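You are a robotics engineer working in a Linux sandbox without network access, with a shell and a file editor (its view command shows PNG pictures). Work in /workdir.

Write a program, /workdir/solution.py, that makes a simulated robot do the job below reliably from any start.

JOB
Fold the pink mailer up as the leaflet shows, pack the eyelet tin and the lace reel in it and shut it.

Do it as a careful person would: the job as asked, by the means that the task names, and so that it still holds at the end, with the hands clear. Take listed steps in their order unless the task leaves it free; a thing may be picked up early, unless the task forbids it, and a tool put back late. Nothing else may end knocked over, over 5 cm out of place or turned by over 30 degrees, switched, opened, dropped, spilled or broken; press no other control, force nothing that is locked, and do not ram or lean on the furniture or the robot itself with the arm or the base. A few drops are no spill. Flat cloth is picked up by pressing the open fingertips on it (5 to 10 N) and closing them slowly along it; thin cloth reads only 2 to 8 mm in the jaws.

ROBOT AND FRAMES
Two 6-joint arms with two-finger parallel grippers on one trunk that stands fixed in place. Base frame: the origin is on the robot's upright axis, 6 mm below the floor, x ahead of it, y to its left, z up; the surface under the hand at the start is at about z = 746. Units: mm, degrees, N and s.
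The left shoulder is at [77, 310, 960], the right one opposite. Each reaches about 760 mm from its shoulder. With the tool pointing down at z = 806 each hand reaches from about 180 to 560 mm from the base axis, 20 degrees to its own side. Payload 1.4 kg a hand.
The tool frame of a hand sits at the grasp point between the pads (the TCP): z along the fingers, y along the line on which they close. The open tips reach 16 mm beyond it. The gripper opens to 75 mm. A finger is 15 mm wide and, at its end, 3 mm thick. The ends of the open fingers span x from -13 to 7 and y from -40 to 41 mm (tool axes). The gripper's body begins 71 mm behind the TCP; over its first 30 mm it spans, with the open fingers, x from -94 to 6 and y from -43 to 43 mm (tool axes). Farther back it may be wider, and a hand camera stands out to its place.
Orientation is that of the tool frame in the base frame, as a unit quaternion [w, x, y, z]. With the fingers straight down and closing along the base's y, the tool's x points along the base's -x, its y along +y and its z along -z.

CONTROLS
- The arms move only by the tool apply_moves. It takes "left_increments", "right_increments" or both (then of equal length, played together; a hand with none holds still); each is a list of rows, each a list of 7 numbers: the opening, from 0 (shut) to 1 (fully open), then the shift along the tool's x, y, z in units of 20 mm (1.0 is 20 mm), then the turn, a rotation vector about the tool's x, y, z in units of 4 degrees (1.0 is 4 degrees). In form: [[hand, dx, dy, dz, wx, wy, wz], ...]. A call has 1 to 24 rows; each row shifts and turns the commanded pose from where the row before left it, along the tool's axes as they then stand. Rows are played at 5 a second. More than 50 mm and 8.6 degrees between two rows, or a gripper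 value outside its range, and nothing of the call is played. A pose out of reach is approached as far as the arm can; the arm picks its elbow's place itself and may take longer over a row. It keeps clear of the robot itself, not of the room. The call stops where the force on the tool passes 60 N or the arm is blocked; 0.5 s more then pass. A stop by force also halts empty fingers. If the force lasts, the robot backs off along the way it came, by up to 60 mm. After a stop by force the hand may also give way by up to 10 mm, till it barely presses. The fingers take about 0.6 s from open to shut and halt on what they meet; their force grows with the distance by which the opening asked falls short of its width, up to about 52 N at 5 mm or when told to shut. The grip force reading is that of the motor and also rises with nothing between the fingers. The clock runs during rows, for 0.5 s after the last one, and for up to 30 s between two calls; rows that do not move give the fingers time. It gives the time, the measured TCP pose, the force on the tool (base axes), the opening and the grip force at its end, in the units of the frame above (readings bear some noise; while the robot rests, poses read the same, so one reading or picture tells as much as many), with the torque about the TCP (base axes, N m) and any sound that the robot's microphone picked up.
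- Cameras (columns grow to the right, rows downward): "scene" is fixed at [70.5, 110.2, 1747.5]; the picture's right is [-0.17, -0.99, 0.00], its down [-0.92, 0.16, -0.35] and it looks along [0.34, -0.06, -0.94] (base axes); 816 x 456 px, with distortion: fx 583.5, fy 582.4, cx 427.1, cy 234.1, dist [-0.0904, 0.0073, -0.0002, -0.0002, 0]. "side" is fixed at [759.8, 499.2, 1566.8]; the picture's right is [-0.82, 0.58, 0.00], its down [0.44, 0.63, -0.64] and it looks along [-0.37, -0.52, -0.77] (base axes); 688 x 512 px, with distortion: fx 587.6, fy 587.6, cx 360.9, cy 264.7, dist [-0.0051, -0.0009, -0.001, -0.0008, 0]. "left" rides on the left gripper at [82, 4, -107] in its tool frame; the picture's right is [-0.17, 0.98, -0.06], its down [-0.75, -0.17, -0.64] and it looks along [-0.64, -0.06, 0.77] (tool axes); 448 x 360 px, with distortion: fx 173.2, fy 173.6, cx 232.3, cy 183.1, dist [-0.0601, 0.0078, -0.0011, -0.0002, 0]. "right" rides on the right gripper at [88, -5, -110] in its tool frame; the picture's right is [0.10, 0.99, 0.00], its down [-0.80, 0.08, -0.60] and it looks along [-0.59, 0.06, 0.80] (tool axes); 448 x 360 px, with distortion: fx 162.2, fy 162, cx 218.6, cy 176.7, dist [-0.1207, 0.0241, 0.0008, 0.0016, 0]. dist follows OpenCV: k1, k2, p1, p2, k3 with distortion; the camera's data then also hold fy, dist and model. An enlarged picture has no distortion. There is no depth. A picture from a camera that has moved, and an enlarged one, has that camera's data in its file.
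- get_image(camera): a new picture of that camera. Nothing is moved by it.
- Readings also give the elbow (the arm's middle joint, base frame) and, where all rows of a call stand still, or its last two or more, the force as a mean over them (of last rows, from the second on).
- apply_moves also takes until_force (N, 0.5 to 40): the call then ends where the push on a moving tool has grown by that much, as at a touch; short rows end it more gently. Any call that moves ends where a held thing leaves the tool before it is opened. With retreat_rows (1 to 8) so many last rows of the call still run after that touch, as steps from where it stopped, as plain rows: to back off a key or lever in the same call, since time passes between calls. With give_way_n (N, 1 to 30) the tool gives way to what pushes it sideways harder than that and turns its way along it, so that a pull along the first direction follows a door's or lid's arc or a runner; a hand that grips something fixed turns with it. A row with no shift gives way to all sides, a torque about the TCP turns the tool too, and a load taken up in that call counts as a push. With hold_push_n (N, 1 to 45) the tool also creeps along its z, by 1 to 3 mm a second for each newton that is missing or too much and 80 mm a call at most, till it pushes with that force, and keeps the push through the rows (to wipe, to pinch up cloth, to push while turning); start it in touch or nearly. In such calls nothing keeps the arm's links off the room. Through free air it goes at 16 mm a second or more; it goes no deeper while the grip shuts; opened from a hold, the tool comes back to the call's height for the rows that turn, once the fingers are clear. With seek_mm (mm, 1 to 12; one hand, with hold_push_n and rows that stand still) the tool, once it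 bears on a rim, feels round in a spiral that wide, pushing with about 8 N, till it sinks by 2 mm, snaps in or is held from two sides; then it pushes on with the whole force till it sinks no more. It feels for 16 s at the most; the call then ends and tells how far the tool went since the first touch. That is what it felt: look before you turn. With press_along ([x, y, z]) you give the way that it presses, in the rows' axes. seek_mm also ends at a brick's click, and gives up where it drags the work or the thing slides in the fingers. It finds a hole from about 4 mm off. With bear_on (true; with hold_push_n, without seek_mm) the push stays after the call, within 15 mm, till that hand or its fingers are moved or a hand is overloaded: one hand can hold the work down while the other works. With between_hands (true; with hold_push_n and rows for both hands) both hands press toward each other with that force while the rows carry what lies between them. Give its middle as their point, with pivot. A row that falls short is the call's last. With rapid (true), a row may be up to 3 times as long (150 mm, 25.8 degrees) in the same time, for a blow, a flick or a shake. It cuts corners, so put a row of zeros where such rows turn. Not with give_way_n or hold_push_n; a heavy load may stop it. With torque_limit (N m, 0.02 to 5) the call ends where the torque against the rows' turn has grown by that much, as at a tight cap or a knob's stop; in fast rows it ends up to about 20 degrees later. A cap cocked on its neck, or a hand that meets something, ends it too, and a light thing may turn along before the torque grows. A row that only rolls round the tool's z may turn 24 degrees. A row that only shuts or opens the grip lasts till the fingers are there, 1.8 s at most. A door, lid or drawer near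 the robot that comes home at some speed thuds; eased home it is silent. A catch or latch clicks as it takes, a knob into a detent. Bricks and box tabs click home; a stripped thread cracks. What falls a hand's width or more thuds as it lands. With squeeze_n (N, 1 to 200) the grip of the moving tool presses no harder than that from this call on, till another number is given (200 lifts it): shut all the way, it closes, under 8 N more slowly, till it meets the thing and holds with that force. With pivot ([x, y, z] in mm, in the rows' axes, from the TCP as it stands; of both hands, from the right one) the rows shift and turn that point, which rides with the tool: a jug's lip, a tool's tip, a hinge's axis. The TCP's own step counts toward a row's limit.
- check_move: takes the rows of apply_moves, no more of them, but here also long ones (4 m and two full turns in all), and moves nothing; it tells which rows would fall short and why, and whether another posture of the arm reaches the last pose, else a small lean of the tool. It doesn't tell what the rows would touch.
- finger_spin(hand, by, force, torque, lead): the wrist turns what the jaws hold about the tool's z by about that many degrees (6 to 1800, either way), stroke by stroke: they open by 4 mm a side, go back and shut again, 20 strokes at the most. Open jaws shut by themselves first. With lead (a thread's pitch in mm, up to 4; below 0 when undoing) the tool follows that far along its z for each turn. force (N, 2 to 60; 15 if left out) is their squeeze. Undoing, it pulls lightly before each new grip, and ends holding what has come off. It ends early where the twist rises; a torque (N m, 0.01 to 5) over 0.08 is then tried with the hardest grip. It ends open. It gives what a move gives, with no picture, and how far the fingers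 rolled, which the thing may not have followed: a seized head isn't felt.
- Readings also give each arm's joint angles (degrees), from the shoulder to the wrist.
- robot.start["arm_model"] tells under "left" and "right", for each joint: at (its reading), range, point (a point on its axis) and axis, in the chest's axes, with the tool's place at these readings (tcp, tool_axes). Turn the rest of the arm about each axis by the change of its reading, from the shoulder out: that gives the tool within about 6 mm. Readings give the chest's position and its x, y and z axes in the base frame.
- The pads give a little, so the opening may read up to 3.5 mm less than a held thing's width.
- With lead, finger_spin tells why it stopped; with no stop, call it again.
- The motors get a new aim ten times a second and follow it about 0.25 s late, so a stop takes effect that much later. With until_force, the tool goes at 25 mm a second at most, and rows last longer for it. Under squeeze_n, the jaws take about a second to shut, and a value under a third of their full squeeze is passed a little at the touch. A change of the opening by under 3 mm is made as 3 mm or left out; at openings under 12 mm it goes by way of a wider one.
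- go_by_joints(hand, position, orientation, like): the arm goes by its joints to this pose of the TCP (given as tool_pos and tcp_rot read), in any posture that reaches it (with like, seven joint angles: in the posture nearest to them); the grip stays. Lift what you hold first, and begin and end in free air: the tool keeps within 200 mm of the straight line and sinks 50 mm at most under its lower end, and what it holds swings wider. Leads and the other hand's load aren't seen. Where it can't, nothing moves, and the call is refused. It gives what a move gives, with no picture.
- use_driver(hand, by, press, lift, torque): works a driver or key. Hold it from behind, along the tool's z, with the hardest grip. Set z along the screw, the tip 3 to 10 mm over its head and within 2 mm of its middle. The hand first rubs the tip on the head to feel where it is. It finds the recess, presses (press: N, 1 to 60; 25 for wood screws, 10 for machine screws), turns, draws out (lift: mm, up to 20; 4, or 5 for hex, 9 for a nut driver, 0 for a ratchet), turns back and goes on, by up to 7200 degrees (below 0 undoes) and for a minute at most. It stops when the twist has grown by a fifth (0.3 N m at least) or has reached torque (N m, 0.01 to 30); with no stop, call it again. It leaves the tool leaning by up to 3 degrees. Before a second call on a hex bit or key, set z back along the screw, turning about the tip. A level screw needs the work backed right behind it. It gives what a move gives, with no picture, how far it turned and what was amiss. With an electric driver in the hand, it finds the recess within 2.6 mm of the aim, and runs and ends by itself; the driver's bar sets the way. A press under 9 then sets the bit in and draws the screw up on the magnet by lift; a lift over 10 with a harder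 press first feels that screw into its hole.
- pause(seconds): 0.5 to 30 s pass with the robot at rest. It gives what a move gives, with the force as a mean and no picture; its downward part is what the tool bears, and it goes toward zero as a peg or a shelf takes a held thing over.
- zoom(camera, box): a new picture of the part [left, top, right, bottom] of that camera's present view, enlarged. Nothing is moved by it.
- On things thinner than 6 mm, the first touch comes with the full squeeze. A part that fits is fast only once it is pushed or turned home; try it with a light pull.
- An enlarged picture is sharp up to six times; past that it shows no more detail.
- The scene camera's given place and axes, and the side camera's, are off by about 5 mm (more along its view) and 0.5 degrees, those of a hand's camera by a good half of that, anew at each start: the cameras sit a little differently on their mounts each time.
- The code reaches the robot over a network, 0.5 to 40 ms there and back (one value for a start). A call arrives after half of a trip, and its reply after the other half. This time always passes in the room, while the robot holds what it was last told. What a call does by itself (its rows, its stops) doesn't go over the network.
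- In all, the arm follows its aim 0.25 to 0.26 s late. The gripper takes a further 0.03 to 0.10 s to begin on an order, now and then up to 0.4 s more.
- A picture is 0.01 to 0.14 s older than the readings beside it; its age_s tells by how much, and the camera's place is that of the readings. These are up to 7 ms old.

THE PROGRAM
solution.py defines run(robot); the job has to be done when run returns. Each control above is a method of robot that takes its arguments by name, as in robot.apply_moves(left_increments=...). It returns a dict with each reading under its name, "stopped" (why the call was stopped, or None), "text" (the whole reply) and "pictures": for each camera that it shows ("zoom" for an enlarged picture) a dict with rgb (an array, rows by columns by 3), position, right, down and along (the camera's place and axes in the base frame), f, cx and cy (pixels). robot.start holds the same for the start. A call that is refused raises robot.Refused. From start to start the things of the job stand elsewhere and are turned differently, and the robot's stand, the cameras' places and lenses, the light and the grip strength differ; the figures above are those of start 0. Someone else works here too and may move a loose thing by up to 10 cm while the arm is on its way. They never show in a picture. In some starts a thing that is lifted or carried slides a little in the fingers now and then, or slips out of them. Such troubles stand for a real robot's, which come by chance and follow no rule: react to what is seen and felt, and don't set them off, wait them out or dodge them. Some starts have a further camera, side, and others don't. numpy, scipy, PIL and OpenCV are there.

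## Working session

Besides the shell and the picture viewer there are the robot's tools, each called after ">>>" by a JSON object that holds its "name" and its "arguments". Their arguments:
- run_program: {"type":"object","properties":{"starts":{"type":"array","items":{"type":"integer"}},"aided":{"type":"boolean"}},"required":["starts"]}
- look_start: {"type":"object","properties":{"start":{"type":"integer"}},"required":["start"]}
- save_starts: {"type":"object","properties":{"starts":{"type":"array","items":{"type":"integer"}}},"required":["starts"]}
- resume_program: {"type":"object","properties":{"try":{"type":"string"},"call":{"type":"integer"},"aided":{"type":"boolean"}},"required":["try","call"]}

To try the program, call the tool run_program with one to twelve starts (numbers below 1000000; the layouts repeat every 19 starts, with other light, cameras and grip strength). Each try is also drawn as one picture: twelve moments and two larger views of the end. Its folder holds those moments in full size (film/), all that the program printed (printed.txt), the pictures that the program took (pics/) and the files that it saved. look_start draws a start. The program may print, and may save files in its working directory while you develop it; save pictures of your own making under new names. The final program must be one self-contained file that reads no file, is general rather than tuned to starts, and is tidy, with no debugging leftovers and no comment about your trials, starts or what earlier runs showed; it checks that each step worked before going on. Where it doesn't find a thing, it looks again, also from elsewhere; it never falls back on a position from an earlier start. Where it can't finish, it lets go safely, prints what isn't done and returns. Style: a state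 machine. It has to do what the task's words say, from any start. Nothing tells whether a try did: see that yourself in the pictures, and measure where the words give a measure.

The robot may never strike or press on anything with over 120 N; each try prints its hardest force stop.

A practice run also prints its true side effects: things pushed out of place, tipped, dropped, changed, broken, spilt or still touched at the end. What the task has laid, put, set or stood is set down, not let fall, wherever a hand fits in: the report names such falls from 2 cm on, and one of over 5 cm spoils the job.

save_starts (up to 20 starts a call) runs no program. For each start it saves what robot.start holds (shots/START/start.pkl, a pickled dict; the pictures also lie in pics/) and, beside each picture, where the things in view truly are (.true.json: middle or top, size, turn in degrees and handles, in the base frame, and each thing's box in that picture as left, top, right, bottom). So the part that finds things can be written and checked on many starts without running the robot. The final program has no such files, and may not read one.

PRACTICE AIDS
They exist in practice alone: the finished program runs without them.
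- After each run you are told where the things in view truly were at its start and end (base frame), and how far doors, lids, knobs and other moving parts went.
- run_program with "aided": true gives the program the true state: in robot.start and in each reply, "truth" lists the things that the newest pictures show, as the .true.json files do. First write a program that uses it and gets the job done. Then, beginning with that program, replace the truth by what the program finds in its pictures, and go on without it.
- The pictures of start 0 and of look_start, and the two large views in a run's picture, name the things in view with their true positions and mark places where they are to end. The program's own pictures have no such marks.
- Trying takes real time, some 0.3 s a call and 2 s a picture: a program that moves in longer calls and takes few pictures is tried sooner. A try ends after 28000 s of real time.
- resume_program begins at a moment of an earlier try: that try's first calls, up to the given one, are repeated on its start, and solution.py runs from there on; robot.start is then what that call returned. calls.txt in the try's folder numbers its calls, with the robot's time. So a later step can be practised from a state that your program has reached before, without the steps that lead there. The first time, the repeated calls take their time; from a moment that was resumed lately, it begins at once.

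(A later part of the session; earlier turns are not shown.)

```bash
cd /workdir && cat src/i_room.py src/z_run.py
```

```text
# ---------------------------------------------------------------- making room for a step

HOME = vec(390, -30)
AMPLE = 10
THING_RADIUS = {'lace reel': 27, 'eyelet tin': 38}
ON_TABLE = vec((-40, 60, 0), (-40, -60, 0), (40, 78, 0), (40, -78, 0))


class DryArm(Arm):
    """An arm that only notes where its moves end."""

    def __init__(self, arm):
        vars(self).update(vars(arm), queue=[], stop=None)

    def pose(self):
        return self.goal

    def holds(self, least, most):
        return True

    def add(self, goal, force, _):
        self.goal, self.force = goal, force
        self.queue.append(self.stop)

    def to(self, *where, **how):
        super().to(*where, **how)
        self.stop = self.queue[-1] = (self, self.goal, self.point, self.force, self.work)


class Rehearsal(Job):
    """A step that is gone through without moving, to tell by how many millimetres it clears its limits."""

    def __init__(self, job, *acts, avoid=()):
        vars(self).update(vars(job), body=self, angles=dict(job.angles), things=dict(job.things), news='')
        self.arms = {hand: DryArm(arm) for hand, arm in job.body.arms.items()}
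        self.left, self.right = self.arms.values()
        self.avoid, self.stages, self.shapes = avoid, {}, {}
        for act in acts:
            act(self)
            self.stand_back(self.left, self.right)
            self.play()
        self.stages, self.shapes = list(self.stages.values()), np.unique(np.vstack(list(self.shapes.values())).round(), axis=0)

    def play(self, **_):
        paths = [arm.queue or [arm.stop] for arm in self.arms.values()]
        for row in range(max(map(len, paths))):
            stops = [stop for path in paths if (stop := path[min(row, len(path) - 1)])]
            self.stages[tuple(map(id, stops))] = stops
        self.shapes[(*self.angles.values(), *self.mailer.flat)] = self.card()
        self.left.queue, self.right.queue = [], []

    def stand_back(self, *arms):
        for arm in arms:
            arm.stop = None
            arm.queue.append(None)

    def pause(self, _):
        pass

    glance = pause

    def stage_margin(self, stops, motion):
        margins, both = [AMPLE], []
        for arm, goal, point, force, work in stops:
            q, room = arm.joints_at(motion @ goal)
            read = arm.read_joints(q)[0]
            middles, radii = arm.balls(q)
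            both.append((middles, radii))
            margins += [2 * room + 4, chest_gap(arm_balls(arm.hand, read + arm.yielding(read, point, force))) - CHEST_ROOM - 4,
                        (self.table.gaps(middles) - radii).min() + 12]
            if len(self.avoid):
                margins.append((cdist(middles, apply(work, self.avoid)).min(1) - radii).min())
        return min(margins + [arm_gap(*both) + 4] if len(both) == 2 else margins)

    def arm_margin(self, margin, floor, motion=np.eye(4)):
        """The least of a margin and those of the arms; the reckoning ends as soon as it is under the floor."""
        for index, stops in enumerate(list(self.stages)):
            if margin <= floor:
                break
            if (less := self.stage_margin(stops, motion)) < margin:
                margin = less
                self.stages.insert(0, self.stages.pop(index))
        return margin

    def margin(self, floor=-np.inf, motion=np.eye(4)):
        """The margin of card and arms, with the mailer moved."""
        return self.arm_margin(min(self.table.gaps(apply(motion, self.shapes)).min() + 12,
                                   self.table.inset(apply(motion @ self.mailer, ON_TABLE)).min()), floor, motion)

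    def low_points(self):
        """Points where card or a hand comes as low as the things' tops."""
        hands = [apply(goal, HAND_BALLS[:, :3]) + HAND_BALLS[:, 3:] * unit((x, y, -1))
                 for stops in self.stages for _, goal, *_ in stops for x in (-1, 1) for y in (-1, 1)]
        points = np.vstack([self.shapes, *hands])
        return points[points[:, 2] < self.table.height + THING_HEIGHT + 6]


def choose(options, cost, margin):
    """The option whose margin, less its cost, is greatest, and that margin."""
    best = (-np.inf, None, -np.inf)
    for option in sorted(options, key=cost):
        floor = best[0] + cost(option)
        if floor >= AMPLE:
            break
        if (value := min(margin(option, floor), AMPLE)) > floor:
            best = (value - cost(option), option, value)
    return best[1:]


def raised_card(job):
    card = job.card()
    return card[card[:, 2] > job.table.height + 14]


def way_to(job, spot, count):
    return [blend(job.mailer, spot, share, vec(60, 0, 0)) for share in np.arange(1, count + 1) / count]


def best_spot(job, rehearsal):
    """The mailer's pose that suits a step best of those that it can be slid to, and its margin."""
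    card, back = job.card(), inverse(job.mailer)
    now = min(job.table.gaps(card).min(), -2)

    def margin(spot, floor):
        value = rehearsal.margin(floor, spot @ back)
        for pose in way_to(job, spot, 6) if value > floor else ():
            value = min(value, job.table.gaps(apply(pose @ back, card)).min() - now + 15)
        return value

    spots = [frame(turn(yaw * EZ), (x, y, job.mailer[2, 3]))
             for x in range(260, 441, 10) for y in range(-150, 121, 20) for yaw in range(-20, 21, 5)]
    return choose(spots, lambda spot: np.linalg.norm(spot[:2, 3] - HOME) / 25 + 8 * abs(spot[1, 0]), margin)


SLIDE_HOLDS = [('base', -30, 0), ('lid', 150, 0)] + [
    (panel if ' ' not in panel else hand + panel, x, y * s) for hand, s in SIGN.items()
    for panel, x, y in ((' outer', 0, 115), (' inner', 0, 175), (' back ear', 75, 95), (' wing', 160, 90), ('front', -80, 60))]


def slide_under_fingers(job, spot, holds):
    """Slides the mailer over the table under the fingertips of both hands."""
    heading = turn(-(turn_of(job.mailer[:3, :3]) + turn_of(spot[:3, :3])) / 2)
    hands = [(arm, vec(x, y, CARD / 2), heading @ along(arm, 28)) for arm, (_, x, y) in zip((job.left, job.right), holds)]
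    for arm, place, rotation in hands:
        press_down(arm, *place[:2], 22, rotation)
        job.body.play()
    for pose in way_to(job, spot, 4):
        steps = [apply(inverse(job.mailer) @ pose, place) - place for _, place, _ in hands]
        job.set_mailer(pose)
        for (arm, place, rotation), step in zip(hands, steps):
            arm.to(place, rotation, force=2.5 * unit(step) - 12 * EZ, rows=int(np.linalg.norm(steps, axis=1).max() / 6) + 1)
    job.body.play()
    for arm, *_ in hands:
        arm.to(arm.place(), force=-8 * EZ)
        let_up(arm)


def slide_by_front_wall(job, spot, arm):
    hold_front_wall(job, arm)
    held = inverse(job.mailer) @ arm.goal
    for pose in way_to(job, spot, 4):
        job.set_mailer(pose)
        arm.to(apply(held, arm.point), held[:3, :3], pace=8, swing=2)
    job.body.play()
    leave_pinch(arm)


def shift_mailer(job, spot):
    poses, avoid = panel_poses(job.angles), apply(inverse(job.mailer), raised_card(job))
    holds = [(panel, x, y) for panel, x, y in SLIDE_HOLDS if abs(apply(poses[panel], (x, y, 0))[2]) < 8
             and min(job.table.inset(apply(pose, [(x, y, 0)]))[0] for pose in (job.mailer, spot)) > 20]
    pairs = [(a, b) for a in holds for b in holds if np.hypot(a[1] - b[1], a[2] - b[2]) > 150 and a[2] >= b[2]]
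    if job.angles['front'] > 70 or not pairs:
        arm, _ = choose([job.left, job.right], lambda arm: 0, lambda arm, floor: Rehearsal(
            job, lambda dry: slide_by_front_wall(dry, spot, dry.arms[arm.hand])).margin(floor))
        slide_by_front_wall(job, spot, arm)
    else:
        pair, _ = choose(pairs, lambda pair: sum('outer' not in panel for panel, *_ in pair), lambda pair, floor: Rehearsal(
            job, lambda dry: slide_under_fingers(dry, spot, pair), avoid=avoid).margin(floor))
        slide_under_fingers(job, spot, pair)


# ---------------------------------------------------------------- moving and packing the things

GRASP = vec(0, 0, 10)
PACK_LEAN = 35
Grasp = namedtuple('Grasp', 'hand heading lean width askew')


def shoulder_bearing(hand, place):
    return np.degrees(np.arctan2(place[1] - 300 * SIGN[hand], place[0] - 60))


def grasps(job, name, leans):
    """The ways to take a thing that are within reach. The tin squares itself up in jaws that are a little askew."""
    thing = job.things[name]
    for hand, lean, off in itertools.product(HANDS, leans, range(-180, 180, 10)):
        heading, askew, width = (thing.yaw + off + 180) % 360 - 180, 0, 49
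        if 'tin' in name:
            askew, width = abs((off + 45) % 90 - 45), 42 if abs(cos(off)) > 0.7 else 60
        grasp, arm = Grasp(hand, heading, lean, width * thing.scale, askew), job.body.arms[hand]
        rotation = turn(heading * EZ) @ across(arm, lean)
        if askew <= (20 if width < 50 else 0) and abs(heading - shoulder_bearing(hand, thing.place)) < 100:
            if arm.joints_at(frame(rotation, thing.place + 10 * EZ - rotation @ GRASP))[1] > -8:
                yield grasp


def awkwardness(grasp, place):
    return (abs(grasp.heading - shoulder_bearing(grasp.hand, place)) / 40 + grasp.askew / 5 + abs(grasp.lean - 30) / 10
            + 4 * (grasp.width > 55) - SIGN[grasp.hand] * place[1] / 100)


def over(arm, place, heading, lean, height, **how):
    """Queues bringing the jaws to a thing's place on the table, or so much higher."""
    arm.work = np.eye(4)
    low = 1.5 + (CORNER - GRASP) @ vec(sin(lean), 0, cos(lean))
    arm.to(place + (low + height) * EZ, turn(heading * EZ) @ across(arm, lean), GRASP, **how)


def carry_low(job, name, grasp, place, heading):
    """Queues carrying a thing close over the table."""
    arm, start = job.body.arms[grasp.hand], job.things[name].place
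    way = np.linspace(start, place, 30)
    gaps = [np.linalg.norm(way - thing.place, axis=1) - 35 for other, thing in job.loose_things().items() if other != name]
    height = np.interp(np.min([job.table.gaps(way), *gaps]), (-30, -10, 35, 36), (48, 30, 30, 14))
    for share in np.linspace(0, 1, 5):
        over(arm, start + share * (place - start), grasp.heading + share * (heading - grasp.heading), grasp.lean, height, pace=20)


def fetch_margin(job, name, grasp, place, heading, floor):
    def act(dry):
        for height in (60, 0):
            over(dry.arms[grasp.hand], job.things[name].place, grasp.heading, grasp.lean, height)
        carry_low(dry, name, grasp, place, heading)

    fingers = job.things[name].place + np.outer((-42, 42), turn(grasp.heading * EZ) @ EY)
    return Rehearsal(job, act, avoid=raised_card(job)).arm_margin(job.table.gaps(fingers).min() + 8, floor)


def pick_up(job, name, grasp):
    """Looks at the thing once more from over it, and takes it."""
    body, arm, thing = job.body, job.body.arms[grasp.hand], job.things[name]
    park(body, job.other(arm))
    over(arm, thing.place, grasp.heading, grasp.lean, 60, grip=74, pace=40)
    arm.to()
    body.play(squeeze_n=200)
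    near = find_thing(job.hand_view(arm), job.table, name, thing.place, 90)
    if near.match < GOOD_MATCH - 0.15 or np.linalg.norm(near.place - thing.place) > 15:
        raise Trouble(f'the {name} is no longer where it lay')
    job.things[name] = near
    over(arm, near.place, grasp.heading, grasp.lean, 24)
    body.play()
    over(arm, near.place + arm.lag() / 2, grasp.heading, grasp.lean, 0, pace=8)
    arm.to(grip=0, rows=7)
    body.play(squeeze_n=18)
    if not arm.holds(grasp.width - 9, grasp.width + 7):
        raise Trouble(f'the {arm.hand} fingers missed the {name}')


def carry_out(job, name, grasp):
    """Plays the queued moves of a hand that holds a thing."""
    job.body.play(loaded=True)
    if not job.body.arms[grasp.hand].holds(grasp.width - 10, grasp.width + 8):
        raise Trouble(f'the {name} has slipped')


def side_places(job, name, hand, zone):
    """A few places for a thing on one side of the mailer, and the worth of each."""
    start, s = job.things[name].place, SIGN[hand]
    places = vec(*itertools.product(range(280, 651, 10), HOME[1] + s * np.arange(190, 461, 10), [start[2]]))
    zone = np.vstack([zone, *(DOT_POINTS + (*HOME + (x, 0), start[2]) for x in (-30, 30))])
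    room = np.min([job.table.gaps(places) - 45, job.table.inset(places) - 45, cdist(places, zone).min(1) - 50,
                   *(np.linalg.norm(places - thing.place, axis=1) - 100
                     for other, thing in job.loose_things().items() if other != name)], 0)
    far = np.linalg.norm(places[:, :2] - HOME - (110, 260 * s), axis=1) + 0.3 * np.linalg.norm(places - start, axis=1)
    worth = np.minimum(room, AMPLE) - far / 25
    for _ in range(4):
        place = places[worth.argmax()]
        yield place, worth.max() + min(job.table.gaps(np.linspace(start, place, 30)).min() + 30, 0)
        worth[np.linalg.norm(places - place, axis=1) < 50] = -1e3


def set_aside(job, name, zone):
    """Puts a thing where it is clear of these points and easy to take."""
    places = {hand: list(side_places(job, name, hand, zone)) for hand in HANDS}
    ways = [(grasp, place, shoulder_bearing(grasp.hand, place) - 45 * SIGN[grasp.hand] * (grasp.width > 55), worth)
            for grasp in grasps(job, name, (10, 20, 30, 38, 45)) for place, worth in places[grasp.hand]]
    if not ways:
        raise Trouble(f'the {name} is out of reach')
    (grasp, place, heading, _), _ = choose(ways, lambda way: awkwardness(way[0], job.things[name].place) - way[3] + AMPLE,
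                                           lambda way, floor: fetch_margin(job, name, *way[:3], floor))
    arm = job.body.arms[grasp.hand]
    pick_up(job, name, grasp)
    carry_low(job, name, grasp, place, heading)
    over(arm, place, heading, grasp.lean, 0, pace=7)
    carry_out(job, name, grasp)
    arm.to(grip=74, rows=4)
    arm.by(60 * EZ)
    job.things[name] = job.things[name]._replace(place=place, yaw=heading + 90 * (grasp.width > 55))
    job.moved_aside.add(name)


def pack_grasp(job, name, tray):
    """The best grasp from which a thing can go straight into a tray at this pose, and its margin."""
    place = job.things[name].place
    return choose([grasp for grasp in grasps(job, name, [PACK_LEAN]) if grasp.width < 55 or 'reel' in name],
                  lambda grasp: awkwardness(grasp, place),
                  lambda grasp, floor: fetch_margin(job, name, grasp, *beside(tray, grasp.hand), floor))


def beside(tray, hand):
    return apply(tray, (-5, 185 * SIGN[hand], -CARD / 2)), turn_of(tray[:3, :3])[2]


def pack(job, name):
    """Lowers a thing into the free half of the tray. The hand leans toward the middle to stay clear of the wall."""
    grasp, margin = pack_grasp(job, name, job.mailer)
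    if grasp is None or margin < -3 and name not in job.moved_aside:
        set_aside(job, name, job.card())
        return
    arm = job.body.arms[grasp.hand]
    side = -np.sign(sum(job.packed.values())) or arm.sign
    pick_up(job, name, grasp)
    carry_low(job, name, grasp, *beside(job.mailer, grasp.hand))
    carry_out(job, name, grasp)
    arm.work, y = job.mailer, side * (52 - arm.width / 2)
    arm.to((-5, 140 * arm.sign, 92))
    arm.to((0, y, 90), across(arm, PACK_LEAN, -8 * side * arm.sign))
    arm.to((2, y, 45), pace=15)
    carry_out(job, name, grasp)
    arm.to(vec(2, y, 19) + arm.lag() / 2, pace=7)
    carry_out(job, name, grasp)
    arm.to(grip=arm.width + 7, rows=4)
    arm.by(25 * EZ, pace=8)
    arm.to((-5, y, 95))
    arm.to((-15, 200 * arm.sign, 105), across(arm, PACK_LEAN))
    job.things[name] = job.things[name]._replace(place=apply(job.mailer, (2, y, 0)))


# ---------------------------------------------------------------- the state machine

# What a state does, how to tell that it is done, the creases that it moves, how often it is tried,
# and for how many states from this one on the mailer's place is chosen.
State = namedtuple('State', 'act done moves tries plans', defaults=((), 4, 1))


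def at_least(**least):
    return lambda job: all(job.angles[name] >= angle for name, angle in least.items())


def either(*tests):
    return lambda job: any(test(job) for test in tests)


def side_states(hand):
    """The states that fold one side of the mailer, with the hand of that side."""
    def by_hand(act):
        return lambda job: act(job, job.body.arms[hand])

    def folded(panel, angle, or_else):
        return either(at_least(**{f'{hand} {panel}': angle}), or_else), [f'{hand} {panel}']

    def creased(job):
        return job.angles[wall[1]] + job.angles[wall[2]] >= (25 if job.angles[wall[0]] >= 35 else 75)

    wall = [f'{hand} {panel}' for panel in ('outer', 'top', 'inner')]
    locked = at_least(**{wall[0]: 82})
    return {
        'back ear': State(by_hand(fold_back_ear), *folded('back ear', 75, at_least(back=20)), 6),
        'front ear': State(by_hand(fold_front_ear), *folded('front ear', 62, creased)),
        'outer wall': State(by_hand(lift_side_wall), either(creased, locked), wall),
        'inner wall': State(by_hand(lock_side_wall), locked, wall + ['back'], 5),
        'wing': State(by_hand(fold_wing), *folded('wing', 84, at_least(flap=25))),
    }


def packing(name):
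    return State(lambda job: pack(job, name), lambda job: name in job.packed, tries=7, plans=0)


LEFT, RIGHT = side_states('left'), side_states('right')
STATES = {
    'find the blank': State(survey, lambda job: job.mailer is not None, plans=0),
    'fold the left back ear': LEFT['back ear']._replace(plans=4),
    'fold the right back ear': RIGHT['back ear'],
    'raise the back wall': State(raise_back_wall, either(at_least(back=31), at_least(front=30)), ['back'], 5),
    'lift the front wall': State(raise_front_wall, at_least(front=30), ['base', 'front']),
    'stand the front wall up': State(fold_front_wall, at_least(front=74), ['front'], plans=7),
    'fold the right front ear': RIGHT['front ear'],
    'fold the left front ear': LEFT['front ear'],
    'raise the left outer wall': LEFT['outer wall'],
    'lock the left inner wall': LEFT['inner wall'],
    'raise the right outer wall': RIGHT['outer wall'],
    'lock the right inner wall': RIGHT['inner wall'],
    'pack the eyelet tin': packing('eyelet tin'),
    'pack the lace reel': packing('lace reel'),
    'fold the left wing': LEFT['wing'],
    'fold the right wing': RIGHT['wing'],
    'crease the tuck flap': State(crease_flap, at_least(flap=38), ['flap']),
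    'shut the lid': State(tuck_flap, at_least(lid=86, flap=80), ['lid', 'flap']),
}


def states_left(job):
    return [name for name, state in STATES.items() if not state.done(job)]


def unless_done(state):
    return lambda job: state.done(job) or state.act(job)


def preparations(job, state, failures):
    """The names and acts of what has to come before a state: finding things, moving them aside, shifting the mailer."""
    if job.mailer is not None and not all(job.things.values()):
        yield 'look for the things', seek_things
    if not state.plans:
        return
    coming = [STATES[name] for name in states_left(job)[:1 if failures else state.plans]]
    rehearsal = Rehearsal(job, *(unless_done(later) for later in coming for _ in range(2) if later.plans))
    spot, back = job.mailer, inverse(job.mailer)
    if (margin := rehearsal.margin()) < 4 + 3 * failures:
        better, better_margin = best_spot(job, rehearsal)
        spot = better if better_margin > margin + 3 else spot
    card = job.card()
    low = card[card[:, 2] < job.table.height + THING_HEIGHT + 6]
    zone = np.vstack([apply(spot @ back, rehearsal.low_points()), *(apply(pose @ back, low) for pose in way_to(job, spot, 8))])
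    for name, thing in job.loose_things().items():
        behind_lid = job.angles['back'] < 60 and abs(thing.place[1] - HOME[1]) < 170
        if behind_lid or np.linalg.norm((zone - thing.place)[:, :2], axis=1).min() < THING_RADIUS[name] + 4:
            yield f'move the {name} aside', lambda job, name=name: set_aside(job, name, np.vstack([zone, low]))
    if spot is not job.mailer:
        yield 'shift the mailer', lambda job: shift_mailer(job, spot)


def let_go(job):
    """Eases both hands off whatever they touch, and draws them back and up."""
    body = job.body
    for _ in range(3):
        with contextlib.suppress(Trouble, job.robot.Refused):
            body.forget_moves()
            for arm in body.arms.values():
                arm.to(point=TIP, grip=max(arm.width + 7, 26), rows=3)
                with contextlib.suppress(Trouble):
                    arm.by(-40 * arm.goal[:3, 2] @ arm.work[:3, :3], pace=10)
                with contextlib.suppress(Trouble):
                    arm.by(70 * EZ)
            body.play(squeeze_n=200)
            return


def perform(job, name, act, moves):
    """Carries an act out and looks at what came of it."""
    try:
        act(job)
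        job.look(moves)
    except (Trouble, job.robot.Refused) as trouble:
        print(f'{name}: {trouble}')
        let_go(job)
        if job.mailer is not None:
            with contextlib.suppress(Trouble, job.robot.Refused):
                job.look(moves)


def work(job):
    """The machine's state is always the first one that the cameras don't show as done."""
    tries = Counter()
    while (left := states_left(job)) and tries[name := left[0]] < STATES[name].tries:
        state = STATES[name]
        for step, act in preparations(job, state, tries[name]):
            if tries[name, tries[name], step] < 3:
                tries[name, tries[name], step] += 1
                perform(job, step, act, ())
                break
        else:
            tries[name] += 1
            perform(job, name, state.act, state.moves)
    print('Not done: ' + ', '.join(left) if left else 'The mailer is folded, packed and shut.')


def run(robot):
    work(Job(robot))
```

```bash
cd /workdir && cat src/b_card.py src/c_tfit.py src/e_cal.py && sed -n '/^def sight_flat_blank/,$p' src/c_see.py
```

```text
# ---------------------------------------------------------------- the mailer

# The mailer's frame: the origin in the middle of its base, x toward the lid, y to the left.
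CARD = 3.0


def both_sides(half):
    return half + [(x, -y) for x, y in reversed(half)]


def mailer_panels():
    """For each panel its parent, a point of its crease, the way it runs from there, and its flat outline."""
    notch = [(-110.5 + 11 * np.sin(a), 11 * np.cos(a)) for a in np.radians([0, 35, 70])]
    panels = {
        'base': (None, (49, 0), (-1, 0), both_sides([(-49, 78.2), (49, 78.2)])),
        'front': ('base', (-49, 0), (-1, 0), both_sides([(-49, 75), (-110.5, 75)] + notch)),
        'back': ('base', (49, 0), (1, 0), both_sides([(49, 75), (110, 75)])),
        'lid': ('back', (110, 0), (1, 0), both_sides([(110, 67), (205.5, 67)])),
        'flap': ('lid', (205.5, 0), (1, 0),
                 both_sides([(205.5, 62.5), (240, 62.5), (247.8, 61), (254.5, 56.5), (259, 49.8), (260.5, 42)])),
    }
    for side, s in SIGN.items():
        ear = [(52.5, 75), (52.5, 116), (56, 120), (92.5, 120), (107.5, 94.5), (108, 75)]
        wing = [(112, 67), (113.5, 76), (121, 92), (134, 106), (153, 119.5), (181.5, 119.5), (198.5, 67)]
        for name, parent, crease, outline in [
            ('front ear', 'front', 75, [(-x, y) for x, y in ear]),
            ('back ear', 'back', 75, ear),
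            ('wing', 'lid', 67, wing),
            ('outer', 'base', 78.2, [(-50.5, 78.2), (-50.5, 139.2), (50.5, 139.2), (50.5, 78.2)]),
            ('top', side + ' outer', 139.2, [(-46.5, 139.2), (-46.2, 146.2), (46.2, 146.2), (46.5, 139.2)]),
            ('inner', side + ' top', 146.2, [(-46.2, 146.2), (-43.5, 205.5), (43.5, 205.5), (46.2, 146.2)]),
        ]:
            panels[f'{side} {name}'] = (parent, (0, s * crease), (0, s), [(x, s * y) for x, y in outline])
    return {name: (parent, vec(*point, 0), vec(*way, 0), np.array([vec(x, y, 0) for x, y in outline]))
            for name, (parent, point, way, outline) in panels.items()}


PANELS = mailer_panels()


def panel_poses(angles):
    """The motion of each panel from the flat blank at these crease angles."""
    poses = {None: np.eye(4)}
    for name, (parent, point, way, _) in PANELS.items():
        angle = angles.get(name, 0)
        poses[name] = poses[parent] @ about(point, angle * vec(way[1], -way[0], 0)) if angle else poses[parent]
    return poses


def rim_of(outline, step=3):
    """Points along an outline and their outward normals."""
    points, normals = [], []
    following = np.roll(outline, -1, 0)
    sense = np.sign(np.cross(outline, following)[:, 2].sum())
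    for a, b in zip(outline, following):
        for distance in np.arange(2, np.linalg.norm(b - a) - 1.9, step):
            points.append(a + distance * unit(b - a))
            normals.append(sense * np.cross(unit(b - a), EZ))
    return np.array(points), np.array(normals)


SLABS = [np.vstack([outline + CARD / 2 * EZ, outline - CARD / 2 * EZ]) for *_, outline in PANELS.values()]


# ---------------------------------------------------------------- seeing how the mailer is folded

CUT_POINTS, CUT_NORMALS, CUT_PANELS = blank_rim(1.2)
SLAB_CORNERS = np.vstack(SLABS)
SLAB_PANELS = np.repeat(range(len(SLABS)), [len(slab) for slab in SLABS])
SLAB_ENDS = np.cumsum([len(slab) for slab in SLABS])[:-1]


def placed_panels(pose, angles):
    poses = panel_poses(angles)
    return pose @ np.array([poses[name] for name in PANELS])


def on_panels(poses, points):
    return np.einsum('nij,nj->ni', poses[:, :3, :3], points) + poses[:, :3, 3]


def hidden(points, eye, poses):
    """Which points have a panel between them and the eye."""
    eyes = np.einsum('pi,pij->pj', eye - poses[:, :3, 3], poses[:, :3, :3])[:, None]
    rays = (points - eye) @ poses[:, :3, :3]
    share = -eyes[..., 2] / (rays[..., 2] + 1e-9)
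    panels = sample(BLANK_PANELS, np.round(BLANK_PLAN.cells(eyes + share[..., None] * rays)))
    return ((panels == np.arange(1, len(poses) + 1)[:, None]) & (share > 0) & (share < 0.996)).any(0)


class Evidence:
    """What a view tells of the mailer: where it shows pink card and, from above, the card's fluted cut edges."""

    def __init__(self, view, middle, from_above):
        self.view, self.edges = view, None
        red, green, _ = cv2.split(view.rgb)
        chroma = view.pink / (red + green + 30)
        around = Plan(middle[:2] - 260, middle[:2] + 260, 8).pixels(view, middle[2])
        around = around[view.holds(around)]
        self.card = np.clip((chroma - np.percentile(sample(chroma, around), 35) - 0.06) / 0.04, -1, 1)
        self.card = np.maximum(self.card, -np.clip(4 * green / np.median(sample(green, around)) - 1.2, 0.1, 1))
        self.worth = (1 if from_above else 0.4) * (np.linalg.norm(view.pose[:3, 3] - middle) / view.focal[0]) ** 2
        if from_above:
            self.edges = np.clip(np.sqrt(abs(cv2.cornerMinEigenVal(np.log(green + 25), 5))) / 0.1 - 0.25, -1, 1)

    def outline(self, poses):
        mask = np.zeros(self.card.shape, 'u1')
        pixels = np.clip(self.view.pixels(on_panels(poses[SLAB_PANELS], SLAB_CORNERS)), -2e3, 2e3)
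        for corners in np.split(np.round(16 * pixels).astype('i4'), SLAB_ENDS):
            cv2.fillConvexPoly(mask, cv2.convexHull(corners), 1, shift=4)
        return mask

    def score(self, poses):
        """How well the view bears these poses of the panels out, in square millimetres of card."""
        mask = self.outline(poses)
        score = self.worth * cv2.mean(self.card, mask)[0] * cv2.countNonZero(mask)
        if self.edges is not None:
            eye, points = self.view.pose[:3, 3], on_panels(poses[CUT_PANELS], CUT_POINTS)
            facing = ((on_panels(poses[CUT_PANELS], CUT_POINTS + CUT_NORMALS) - points) * unit(eye - points)).sum(1)
            points, facing = points[facing > 0], facing[facing > 0]
            pixels = self.view.pixels(points)
            seen = self.view.holds(pixels) & ~hidden(points, eye, poses)
            pixels, facing = pixels[seen], facing[seen]
            crowd = np.maximum(1 - cdist(pixels, pixels) / 6, 0).sum(1)
            score += 50 * sample(self.edges, pixels) @ (facing / crowd) if seen.any() else 0
        return score


def climb(score, start, spread, rounds):
    """Seeks the highest score near a start: tries points round it, and draws their spread after the best ones."""
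    chance, best = np.random.default_rng(0), (score(start), start)
    mean, shape = start, np.diag(spread ** 2)
    for _ in range(rounds):
        steps = chance.multivariate_normal(0 * start, shape, 10)
        tried = sorted(((score(x), x) for x in mean + np.vstack([steps, -steps])), key=lambda pair: -pair[0])
        steps = np.array([x for _, x in tried[:5]]) - mean
        mean, shape = mean + steps.mean(0), 0.72 * shape + 0.04 * steps.T @ steps
        best = max(best, tried[0], key=lambda pair: pair[0])
    return best[1]


def fit_mailer(evidence, pose, angles, moved):
    """The mailer's pose and crease angles that match the views best. The moved creases may be at any angle."""
    names = list(PANELS)
    before = vec(0, 0, 0, *(angles[name] for name in names))
    middle = on_panels(placed_panels(pose, angles)[SLAB_PANELS], SLAB_CORNERS).mean(0)
    cost = vec(0, 0, 0, *(0.3 if name in moved else 6 for name in names))

    def shape(x):
        return frame(origin=(*x[:2], 0)) @ about(middle, x[2] * EZ) @ pose, dict(zip(names, x[3:]))

    def score(x):
        poses = placed_panels(*shape(x))
        return sum(view.score(poses) for view in evidence) - cost @ np.minimum(abs(x - before), 40)

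    def scan(x, axes, *ranges):
        steps = [np.eye(len(x))[axes].T @ step for step in itertools.product(*ranges)]
        return max([x] + [x + step for step in steps], key=score)

    def refine(x, axes, spread, rounds):
        basis = np.eye(len(x))[axes]
        spreads = spread * np.r_[1, 1, 0.7, [1.5] * (len(axes) - 3)]
        return x + climb(lambda step: score(x + step @ basis), 0 * spreads, spreads, rounds) @ basis

    x, free = before, [3 + names.index(name) for name in moved]
    for step in (64, 32, 32, 16, 16, 8, 4):
        x = scan(x, [0, 1, 2], (-step, 0, step), (-step, 0, step), (-step / 2, 0, step / 2))
    for spread in (4, 2):
        for axis in free:
            x = scan(x, [axis], np.arange(-12, 150, 4) - x[axis])
        for pair in itertools.combinations(free, 2) if spread > 2 else ():
            x = scan(x, list(pair), *(np.arange(0, 121, 12) - x[axis] for axis in pair))
        x = refine(x, sorted({0, 1, 2, 3 + names.index('back'), *free}), spread, 12)
        for axis in range(4, len(x)):
            x = scan(x, [axis], spread * vec(-7, -5, -3, -2, -1, 1, 2, 3, 5, 7))
    return shape(refine(x, [0, 1, 2] + free, 0.7, 6))


# ---------------------------------------------------------------- calibration on the flat blank

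# Rows: joint offsets, sag, play under weight, play when driven, the arm's stand, the camera's mount.
ERROR_MEANS = np.array([[0] * 6, [0, 0.045, 0.03, 0.3, 0.2, 0], [0] * 6, [-0.15, -0.03, 0, -0.03, -0.04, -0.04],
                        [0] * 6, [0] * 6])
ERROR_SPREADS = np.array([[3] * 6, [0.05, 0.05, 0.05, 0.3, 0.3, 0.3], [0.1, 0.1, 0.1, 0.2, 0.2, 0.2], [0.1] * 6,
                          [0.7, 0.7, 1, 12, 12, 12], [0.3, 0.3, 0.3, 3, 3, 3]])

# Hand postures and fingertip places (x, y to the hand's side, z) from which a hand's camera sights the blank.
SIGHTINGS = [
    (across, 0, 50, (30, 200, 120)), (across, 30, 25, (70, 130, 90)), (across, 45, 0, (50, 70, 100)),
    (across, 20, -15, (0, 40, 70)), (across, 0, 0, (50, 120, 60)), (across, 5, 10, (-10, 170, 70)),
    (along, 45, 0, (0, 110, 70)), (along, 35, 25, (80, 40, 90)), (along, 30, -10, (-20, 10, 60)),
    (along, 0, 0, (-50, 30, 70)), (along, 10, 35, (40, 70, 100)),
]


def sight_from_afar(view):
    """Finds the flat blank in a view whose direction is off by several degrees."""
    turns = [view.pose @ frame(turn((x, y, z))) for x in range(-12, 13, 3) for y in range(-12, 13, 3) for z in (-4, 0, 4)]
    view.pose = max(turns, key=lambda pose: rim_contrast(view, pose))
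    return sight_flat_blank(view, (14, 8, 5, 3, 2))


def fit_arm(arm, blank, mount, sightings):
    """Fits the arm's errors to camera poses that were sighted on the blank. Also gives the misses in millimetres."""
    def model(x):
        x = ERROR_MEANS + x.reshape(6, 6) * ERROR_SPREADS
        return x[:4], blank @ nudge(x[4]) @ inverse(blank), mount @ nudge(x[5])

    def misses(x):
        errors, stand, camera = model(x)
        steps = [inverse(stand @ chain(arm.hand, q + (errors * causes).sum(0))[0]) @ blank @ seen @ inverse(camera)
                 for q, causes, seen in sightings]
        return np.array([np.r_[step[:3, 3], 3 * turn_of(step[:3, :3])] for step in steps])

    fit = least_squares(lambda x: np.r_[misses(x).ravel(), x / 2], np.zeros(36), loss='soft_l1', max_nfev=25)
    return model(fit.x), np.linalg.norm(misses(fit.x)[:, :3], axis=1)


def park(body, *arms):
    for arm in arms:
        arm.work = np.eye(4)
        arm.to((230, 430 * arm.sign, 930), DOWN, TIP, pace=40, swing=8)
    body.play()


def sighting_poses(arm, blank):
    """The sighting poses that this arm can take, each brought toward the middle of its reach as far as needed."""
    for posture, first, second, (x, y, z) in SIGHTINGS:
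        rotation, place = posture(arm, first, second), apply(blank, (x, y * arm.sign, z))
        for share in np.arange(0, 1, 0.1):
            tip = place + share * (vec(370, 130 * arm.sign, place[2]) - place)
            q, room = arm.joints_at(frame(rotation, tip - rotation @ TIP))
            if room > 6 and chest_gap(arm_balls(arm.hand, q)) > 45:
                yield tip, rotation
                break


def calibrate_arm(body, arm, blank):
    shots = []
    for tip, rotation in list(sighting_poses(arm, blank)):
        arm.to(tip, rotation, TIP, grip=0, pace=40, swing=8)
        arm.to()
        body.play()
        picture = body.robot.get_image(camera=arm.hand)['pictures'][arm.hand]
        mount = inverse(arm.read) @ camera_pose(picture)
        shots.append((*arm.joints(), View(picture, inverse(blank) @ arm.pose() @ arm.mount)))
    park(body, arm)
    sightings = [(q, causes, view.pose) for q, causes, view in shots if sight_from_afar(view)]
    if len(sightings) >= 6:
        model, misses = fit_arm(arm, blank, mount, sightings)
        if np.median(misses) < 1.5:
            return model
    raise Trouble(f'the {arm.hand} camera does not find the blank where it lay')
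def sight_flat_blank(view, reaches):
    """Corrects the camera's pose by the flat blank's rim. Tells whether the rim was found."""
    points, normals = BLANK_RIM
    for reach in reaches:
        pixels = view.pixels(points)
        along = unit(view.pixels(points + np.cross(normals, EZ)) - pixels)
        across = along[:, ::-1] * (-1, 1)
        across *= np.sign(((view.pixels(points + normals) - pixels) * across).sum(1))[:, None]
        steps = np.arange(-reach - 3, reach + 3.1, 0.25)
        lines = pixels[:, None] + across[:, None] * steps[:, None]
        pink, light = sample(view.pink, lines), sample(view.rgb, lines).mean(-1)
        peak = gaussian_filter1d(pink, 2, order=1)[:, 12:-12].argmin(1)
        rows = np.arange(len(peak))
        good = view.holds(lines).all(1) & (pink[rows, peak] - pink[rows, peak + 24] > 16)
        good &= light[rows, peak + 24] > 0.4 * light[rows, peak]
        if good.sum() < 80:
            return False
        found = lines[rows, peak + 12][good]
        fit = least_squares(lambda x: ((view.pixels(points[good], view.pose @ nudge(x)) - found) * across[good]).sum(1),
                            np.zeros(6), loss='cauchy', f_scale=max(0.4, reach / 6), max_nfev=30)
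        view.pose = view.pose @ nudge(fit.x)
    return np.mean(abs(fit.fun) < 1) > 0.7
```

```bash
cd /workdir && cat dbg/dbg.py tools/ed.py; cat src/j_lid.py
```

```text
# ======== debugging wrapper ========
import pickle, time, traceback, sys
np.set_printoptions(precision=1,suppress=True,linewidth=200)
_print=print
def print(*a,**k):
    with open('log.txt','a') as f: _print(*a,file=f,**k)
TRUE={'pink mailer '+k.replace('wing','lid wing').replace('outer','outer wall').replace('inner','inner wall').replace('top','wall top').replace('flap','tuck flap')+(' wall' if k in('front','back') else ''):k for k in PANELS}
def short(a,lim=1.5): return ' '.join('%s=%.0f'%(''.join(w[0] for w in k.split()) if ' ' in k else k,a[k]) for k in PANELS if k in a and abs(a[k])>lim)
class Count:
    def __init__(s,robot): s.robot=robot; s.start=robot.start; s.n=0; s.Refused=robot.Refused; s.T={}; s.new={}; s.t=0; s.W=None; s.note(robot.start); s.trace=(); s.side=None
    def note(s,r):
        s.t=r.get('t',s.t)
        for t in r.get('truth',[]):
            if 'now' in t or 'now' not in s.T.get(t['name'],{}): s.T[t['name']]=s.new[t['name']]=t
        ex=[l for l in r.get('text','').split('\n') if l and not l.startswith(('t:','left_','right_','chest')) and 'joints allow' not in l]
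        if ex and s.n and 'pictures' not in r or ex and not r.get('pictures'): print('  TEXT',s.n,[e[:150] for e in ex])
    def __getattr__(s,k):
        f=getattr(s.robot,k)
        def g(**kw): s.n+=1; r=f(**kw); s.note(r); return r
        return g
    def angles(s,new=False): return {k:t['now'] for n,t in (s.new if new else s.T).items() if (k:=TRUE.get(n)) and 'now' in t}
    def pose(s,name='pink mailer'):
        m=s.T[name]; return (np.eye(4) if s.W is None else s.W)@frame(turn(EZ*(m['yaw']+90*(name=='pink mailer'))),m['centre'])
def side_zoom(job,half=150,p=(20,0,50)):
    R=job.robot; box=apply(job.mailer,vec(*p)+half*np.array([(1,0,0),(-1,0,0),(0,1,0),(0,-1,0),(0,0,1),(0,0,-1)]))
    if R.side is None: job.scene(box)
    else: R.zoom(camera='side',box=R.side.box_round(box))
def peek(job,cams=('left','right'),tag=''):
    R=job.robot
    if cams: R.new={}
    for c in cams:
        if c=='side': side_zoom(job,*CFG.get('zoom',()))
        else: R.get_image(camera=c)
    if 'pink mailer' in R.T:
        d=inverse(job.mailer)@R.pose(); print('     ==',tag,R.n,d[:3,3].round(),'%.0f'%turn_of(d[:3,:3])[2],R.T['pink mailer']['tilt'] or '',short(R.angles(True)))
_play=Body.play
def play(s,**o):
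    f=traceback.extract_stack()[-2]; k=CFG.get('fine',{}).get(f.name)
    while k and max(len(a.queue) for a in s.arms.values())>k:
        keep={h:(a.queue[k:],a.goal,a.force) for h,a in s.arms.items()}
        for a in s.arms.values(): a.queue=a.queue[:k]
        _play(s,**o); o={}; print('  fine',*['%s %s w%.0f'%(h[0],a.place().round(),a.width) for h,a in s.arms.items()],end=''); peek(JOB,['side'])
        for h,a in s.arms.items(): a.queue=keep[h][0]
    mv=[a for a in s.arms.values() if a.queue]; _play(s,**o)
    if s.robot.trace and mv:
        f=traceback.extract_stack()[-2]
        if f.name=='look': return
        fm=lambda v,k='%.0f':','.join(k%x for x in v)
        print(f.name[:8],*['%s %s off %s F %s w%.0f |'%(a.hand[0],fm(a.place()+a.lag()),fm(-a.lag()),fm(a.force@a.work[:3,:3],'%.1f'),a.width) for a in mv],end='')
        peek(JOB,[mv[0].hand if c=='own' else OTHER[mv[0].hand] if c=='other' else c for c in s.robot.trace])
Body.play=play
_vinit=View.__init__
def vinit(s,picture,pose): _vinit(s,picture,pose); s.picture=picture
View.__init__=vinit
def pack_view(v): return dict(v.picture,rgb=cv2.imencode('.png',v.picture['rgb'])[1],pose=v.pose)
def slim(v): return v and dict(v.picture,rgb=v.picture['rgb'].shape,pose=v.pose)
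def fat(d): return d and View(dict(d,rgb=np.zeros(d['rgb'],'u1')),d['pose'])
_see=Job.see_mailer
def see(job,moved):
    R=job.robot; R.new={}
    if R.T or CFG.get('sides'): side_zoom(job,130)
    pose,ang,views=_see(job,moved); aided='pink mailer' in R.T
    pickle.dump(dict(views=[pack_view(v) for v in views],moved=moved,angles=dict(job.angles),mailer=job.mailer,true=R.angles(True) if aided else ang,pose=R.pose() if aided else pose,T=R.T,W=R.W,things={k:t and tuple(t) for k,t in job.things.items()}),open('look_%03d.pkl'%R.n,'wb'))
    txt='  see %d (%.0f,%.0f,%.0f) %s'%(R.n,*pose[:2,3],turn_of(pose[:3,:3])[2],short({k:a for k,a in ang.items() if k in moved or abs(a-job.angles[k])>6},-1))
    if aided:
        d=inverse(pose)@R.pose(); bad={k:a for k,a in R.angles(True).items() if abs(a-ang[k])>6 and k.split()[-1] not in('top','inner')}
        if bad: txt+=' TRUE '+short(bad,-1)
        if np.hypot(*d[:2,3])>2.6 or abs(d[1,0])>.03 or R.T['pink mailer']['tilt']: txt+=' POSE %s %.0f tilt %s'%(d[:3,3].round(),turn_of(d[:3,:3])[2],R.T['pink mailer']['tilt'])
    print(txt); return pose,ang,views
Job.see_mailer=see
_find=find_thing
def tell(R,name,t): print('  thing',R.n,name[-4:],*(['%.2f'%t.match,t.place[:2].round(),'%.0f'%t.yaw,*(['err',e.round()] if name in R.T and np.hypot(*(e:=(t.place-R.pose(name)[:3,3])[:2]))>3 else [])] if t else ['LOST']))
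def find_thing(view,table,name,*near):
    t=_find(view,table,name,*near)
    if near and near[1]<100: tell(JOB.robot,name,t)
    return t
_look=Job.look
def look(job,*a):
    _look(job,*a); R=job.robot; old=R.__dict__.get('things',{})
    for name,t in job.things.items():
        if name not in old or bool(t)!=bool(old[name]) or t and np.linalg.norm(t.place-old[name].place)>5: tell(R,name,t)
    R.things=dict(job.things)
Job.look=look
_choose=choose
def choose(options,cost,margin):
    t=time.process_time(); o,m=_choose(options,cost,margin); f=traceback.extract_stack()[-2].name
    print('  choose',f,'(%.0f,%.0f,%.0f)'%(*o[:2,3],turn_of(o[:3,:3])[2]) if f=='best_spot' else '%s h%.0f l%.0f w%.0f a%.0f'%o if isinstance(o,Grasp) else '%s h%.0f l%.0f w%.0f a%.0f'%o[0]+' to %s %.0f'%(o[1][:2],o[3]) if f=='set_aside' else getattr(o,'hand',o),'m=%.0f %.0fs'%(m,time.process_time()-t)); return o,m
def mark(job,name):
    R=job.robot; T=job.table
    d=dict(job={k:v for k,v in job.__dict__.items() if k not in('robot','body','left','right','overview','table','things')},things={k:t and tuple(t) for k,t in job.things.items()},table=T and (T.height,*(cv2.imencode('.png',m.astype('u1'))[1] for m in (T.clutter,T.from_edge<0))),overview=slim(job.overview),side=slim(R.side),arms={h:a.__dict__ for h,a in job.body.arms.items()},R=dict(n=R.n,T=R.T,W=R.W),name=name)
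    pickle.dump(d,open('mark_%03d.pkl'%R.n,'wb')); print('MARK',R.n,name,'t=%.0f'%R.t)
def restore(d,R):
    job=Job.__new__(Job); job.__dict__.update(d['job']); job.robot=R; R.__dict__.update(d['R']); job.overview=fat(d['overview']); R.side=fat(d['side'])
    job.things={k:t and Thing(*t) for k,t in d['things'].items()}; T=job.table=Table.__new__(Table); T.height=d['table'][0]; T.clutter,off=(cv2.imdecode(m,0) for m in d['table'][1:]); T.from_clutter,T.from_edge=distance_from(T.clutter),distance_from(off)
    b=job.body=Body.__new__(Body); b.robot=R; b.news=''; b.arms={h:Arm.__new__(Arm) for h in HANDS}
    for h in HANDS: b.arms[h].__dict__.update(d['arms'][h])
    job.left,job.right=b.left,b.right=b.arms.values(); return job
class Stop(BaseException): pass
def hit(name,keys): return any(k in name for k in keys)
_perform=perform
def perform(job,name,*a):
    R=job.robot; mark(job,name)
    if hit(name,CFG.get('stop',())): raise Stop
    R.trace=CFG.get('cams',('own',)) if hit(name,CFG.get('trace',())) else ()
    _perform(job,name,*a)
    if hit(name,CFG.get('once',())): mark(job,'end'); raise Stop
_let_go=let_go
def let_go(job):
    print('TROUBLE',job.left.width,job.right.width,[(f.name,f.line[:70]) for f in traceback.extract_tb(sys.exc_info()[2])[1:] if f.name not in('to','add','by','play','<lambda>')]); _let_go(job)
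_set=Job.set_mailer
def set_mailer(job,pose):
    R=job.robot; first=job.mailer is None; _set(job,pose)
    if first and 'pink mailer' in R.T: R.W=None; R.W=job.mailer@inverse(R.pose()); print('W',R.W[:3,3],pose[:3,3],'%.0f'%turn_of(pose[:3,:3])[2])
Job.set_mailer=set_mailer
def run(robot):
    global JOB
    R=Count(robot)
    if RESUME:
        job=restore(pickle.loads(RESUME),R)
    else:
        job=Job(R); p=robot.start['pictures'].get('side'); R.side=p and View(p,camera_pose(p))
    JOB=job; job.angles.update(CFG.get('angles',{}))
    try: work(job); mark(job,'end'); _print('left:',states_left(job)[:1],short(R.angles()))
    except Stop: pass
_fit=fit_arm
def fit_arm(*a):
    m=_fit(*a); print('fit',a[0].hand,m[1],m[0][0][0]); return m
def sub(f,*pairs):
    s=open(f).read()
    for a,b in zip(pairs[::2],pairs[1::2]):
        assert s.count(a)==1,(f,a,s.count(a)); s=s.replace(a,b)
    open(f,'w').write(s)
def cut(f,a,b,new):
    s=open(f).read(); i=s.index(a); j=s.index(b,i) if b else len(s); open(f,'w').write(s[:i]+new+s[j:])


# ---------------------------------------------------------------- shutting the lid

ON_FLAP = vec(230, 12, -CARD / 2)


def on_lid(job, panel, point, **angles):
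    return apply(panel_poses({**job.angles, **angles})[panel], point)


def take_lid(job, arm, panel, hold, out):
    """Pinches the standing lid, or its flap, from above."""
    rotation = along(arm, out, job.angles['back'] + job.angles['lid'] + job.angles['flap'] - 90)
    arm.to(on_lid(job, panel, (275, 130 * arm.sign, 0)), rotation, PINCH, 60, pace=40)
    arm.to(on_lid(job, panel, hold + (30, 22 * arm.sign, 0)))
    arm.to(on_lid(job, panel, hold), pace=15)
    job.body.play(squeeze_n=200)
    pinch(job.body, arm, None, 22)


def fold_wing(job, arm):
    holder, s = job.other(arm), arm.sign
    take_lid(job, holder, 'lid', vec(197, 44 * holder.sign, 0), 38)
    job.angles['lid'] = 90 - job.angles['back']
    holder.to(on_lid(job, 'lid', (197, 44 * holder.sign, 0)), along(holder, 38), force=-3 * EZ, rows=3)
    sweep_flat(job, arm, on_lid(job, 'lid', (153, 67 * s, 0)), s * EY, -EX, 33, along(arm, 58), 13)
    job.stand_back(arm)
    job.body.play()
    leave_pinch(holder)
    job.angles[arm.hand + ' wing'] = 100


def press_on_side_wall(arm):
    """Queues holding the tray down by the top of a side wall, clear of the lid's way."""
    s = arm.sign
    arm.to((-10, 110 * s, 95), along(arm, 55), CORNER, 56, pace=40)
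    arm.to((-10, 76 * s, 70))
    arm.to((-10, 76 * s, 62.5), force=-EZ, pace=3)
    arm.to(force=(0, -s, -14), rows=3)


def leave_side_wall(arm):
    arm.to(rows=3)
    arm.by((0, 30 * arm.sign, 25))


def crease_flap(job):
    """Pinches the tuck flap from above and turns it forward while the lid stays upright."""
    body, arm, holder = job.body, job.right, job.left
    hold, upright = vec(240, -25, 0), 90 - job.angles['back']

    def take(lid, flap, **how):
        arm.to(on_lid(job, 'flap', hold, lid=upright + lid, flap=flap), along(arm, 30, lid + flap), **how)
        brace(holder, arm)

    press_on_side_wall(holder)
    body.play()
    take_lid(job, arm, 'flap', hold, 30)
    for angle in np.linspace(job.angles['flap'], 88, 14):
        take(-angle / 11, angle, force=min(angle / 20, 1.2) * EX)
    body.play()
    body.pause(SETTING_TIME)
    for angle in (75, 65, 55, 50):
        take(0, angle)
    arm.to(grip=45, rows=3)
    arm.by(-60 * arm.goal[:3, 2] @ arm.work[:3, :3])
    arm.by(-70 * EY)
    body.play()
    leave_side_wall(holder)
    job.angles.update(lid=upright, flap=50)


def straddle(job, arm, lid, flap, inward, onward):
    """Queues one fingertip on the flap and the other behind the lid, pushing toward the lid's hinge and round it."""
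    poses = panel_poses({'back': 90, 'lid': lid, 'flap': flap})
    lean = np.interp(lid, (10, 70), (-8, 20))
    tip, normal = apply(poses['flap'], ON_FLAP), poses['lid'][:3, 2]
    span = (apply(poses['lid'], ON_FLAP) - tip) @ normal / (vec(cos(lean), 0, sin(lean)) @ normal)
    grip = span + np.interp(flap, (85, 108), (18, 0))
    arm.to(tip, along(arm, 35, lean), (6.5, -arm.sign * grip / 2, 16), grip,
           force=poses['lid'][:3, :3] @ vec(-inward, 0, onward), pace=8)
    brace(job.other(arm), arm, 0.5)


def tuck_flap(job):
    """Takes the corner of lid and flap between the fingers, leads the flap in behind the front wall, shuts the lid."""
    body, arm, holder = job.body, job.right, job.left
    lid, flap = job.angles['lid'] + job.angles['back'] - 90, job.angles['flap']
    press_on_side_wall(holder)
    first = on_lid(job, 'flap', ON_FLAP)
    arm.to(first + (0, 150 * arm.sign, 40), along(arm, 35, -8), (6.5, -20 * arm.sign, 16), 40, pace=40)
    arm.to(first + (8, 0, 20))
    body.play(squeeze_n=200)
    for share in np.linspace(0, 1, 9):
        straddle(job, arm, lid + 12 * share, flap + share * (110 - flap), 8 * share, 0)
    body.play()
    body.pause(3)
    for angle in np.arange(lid + 15, 71, 3):
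        straddle(job, arm, angle, 113, np.interp(angle, (20, 45, 60), (8, 5, 4)), 2.3)
        if angle % 12 < 3:
            body.play()
    body.play()
    rear = (6.5, arm.sign * arm.grip / 2, 16)
    spot = apply(inverse(job.mailer @ panel_poses({'back': 90, 'lid': angle})['lid']) @ arm.goal, rear)
    for angle, grip in ((70, 50), (73, 60), (78, 66), (84, 66), (90, 66)):
        arm.to(on_lid(job, 'lid', spot, back=90, lid=angle), along(arm, 35, 20), (6.5, arm.sign * grip / 2, 16), grip,
               force=-(angle - 58) / 4 * EZ, rows=2)
    holder.to(force=-12 * EZ, rows=5)
    leave_side_wall(holder)
    body.play()
    body.pause(SETTING_TIME)
    let_up(arm)
    job.angles.update(lid=91, flap=89)
```

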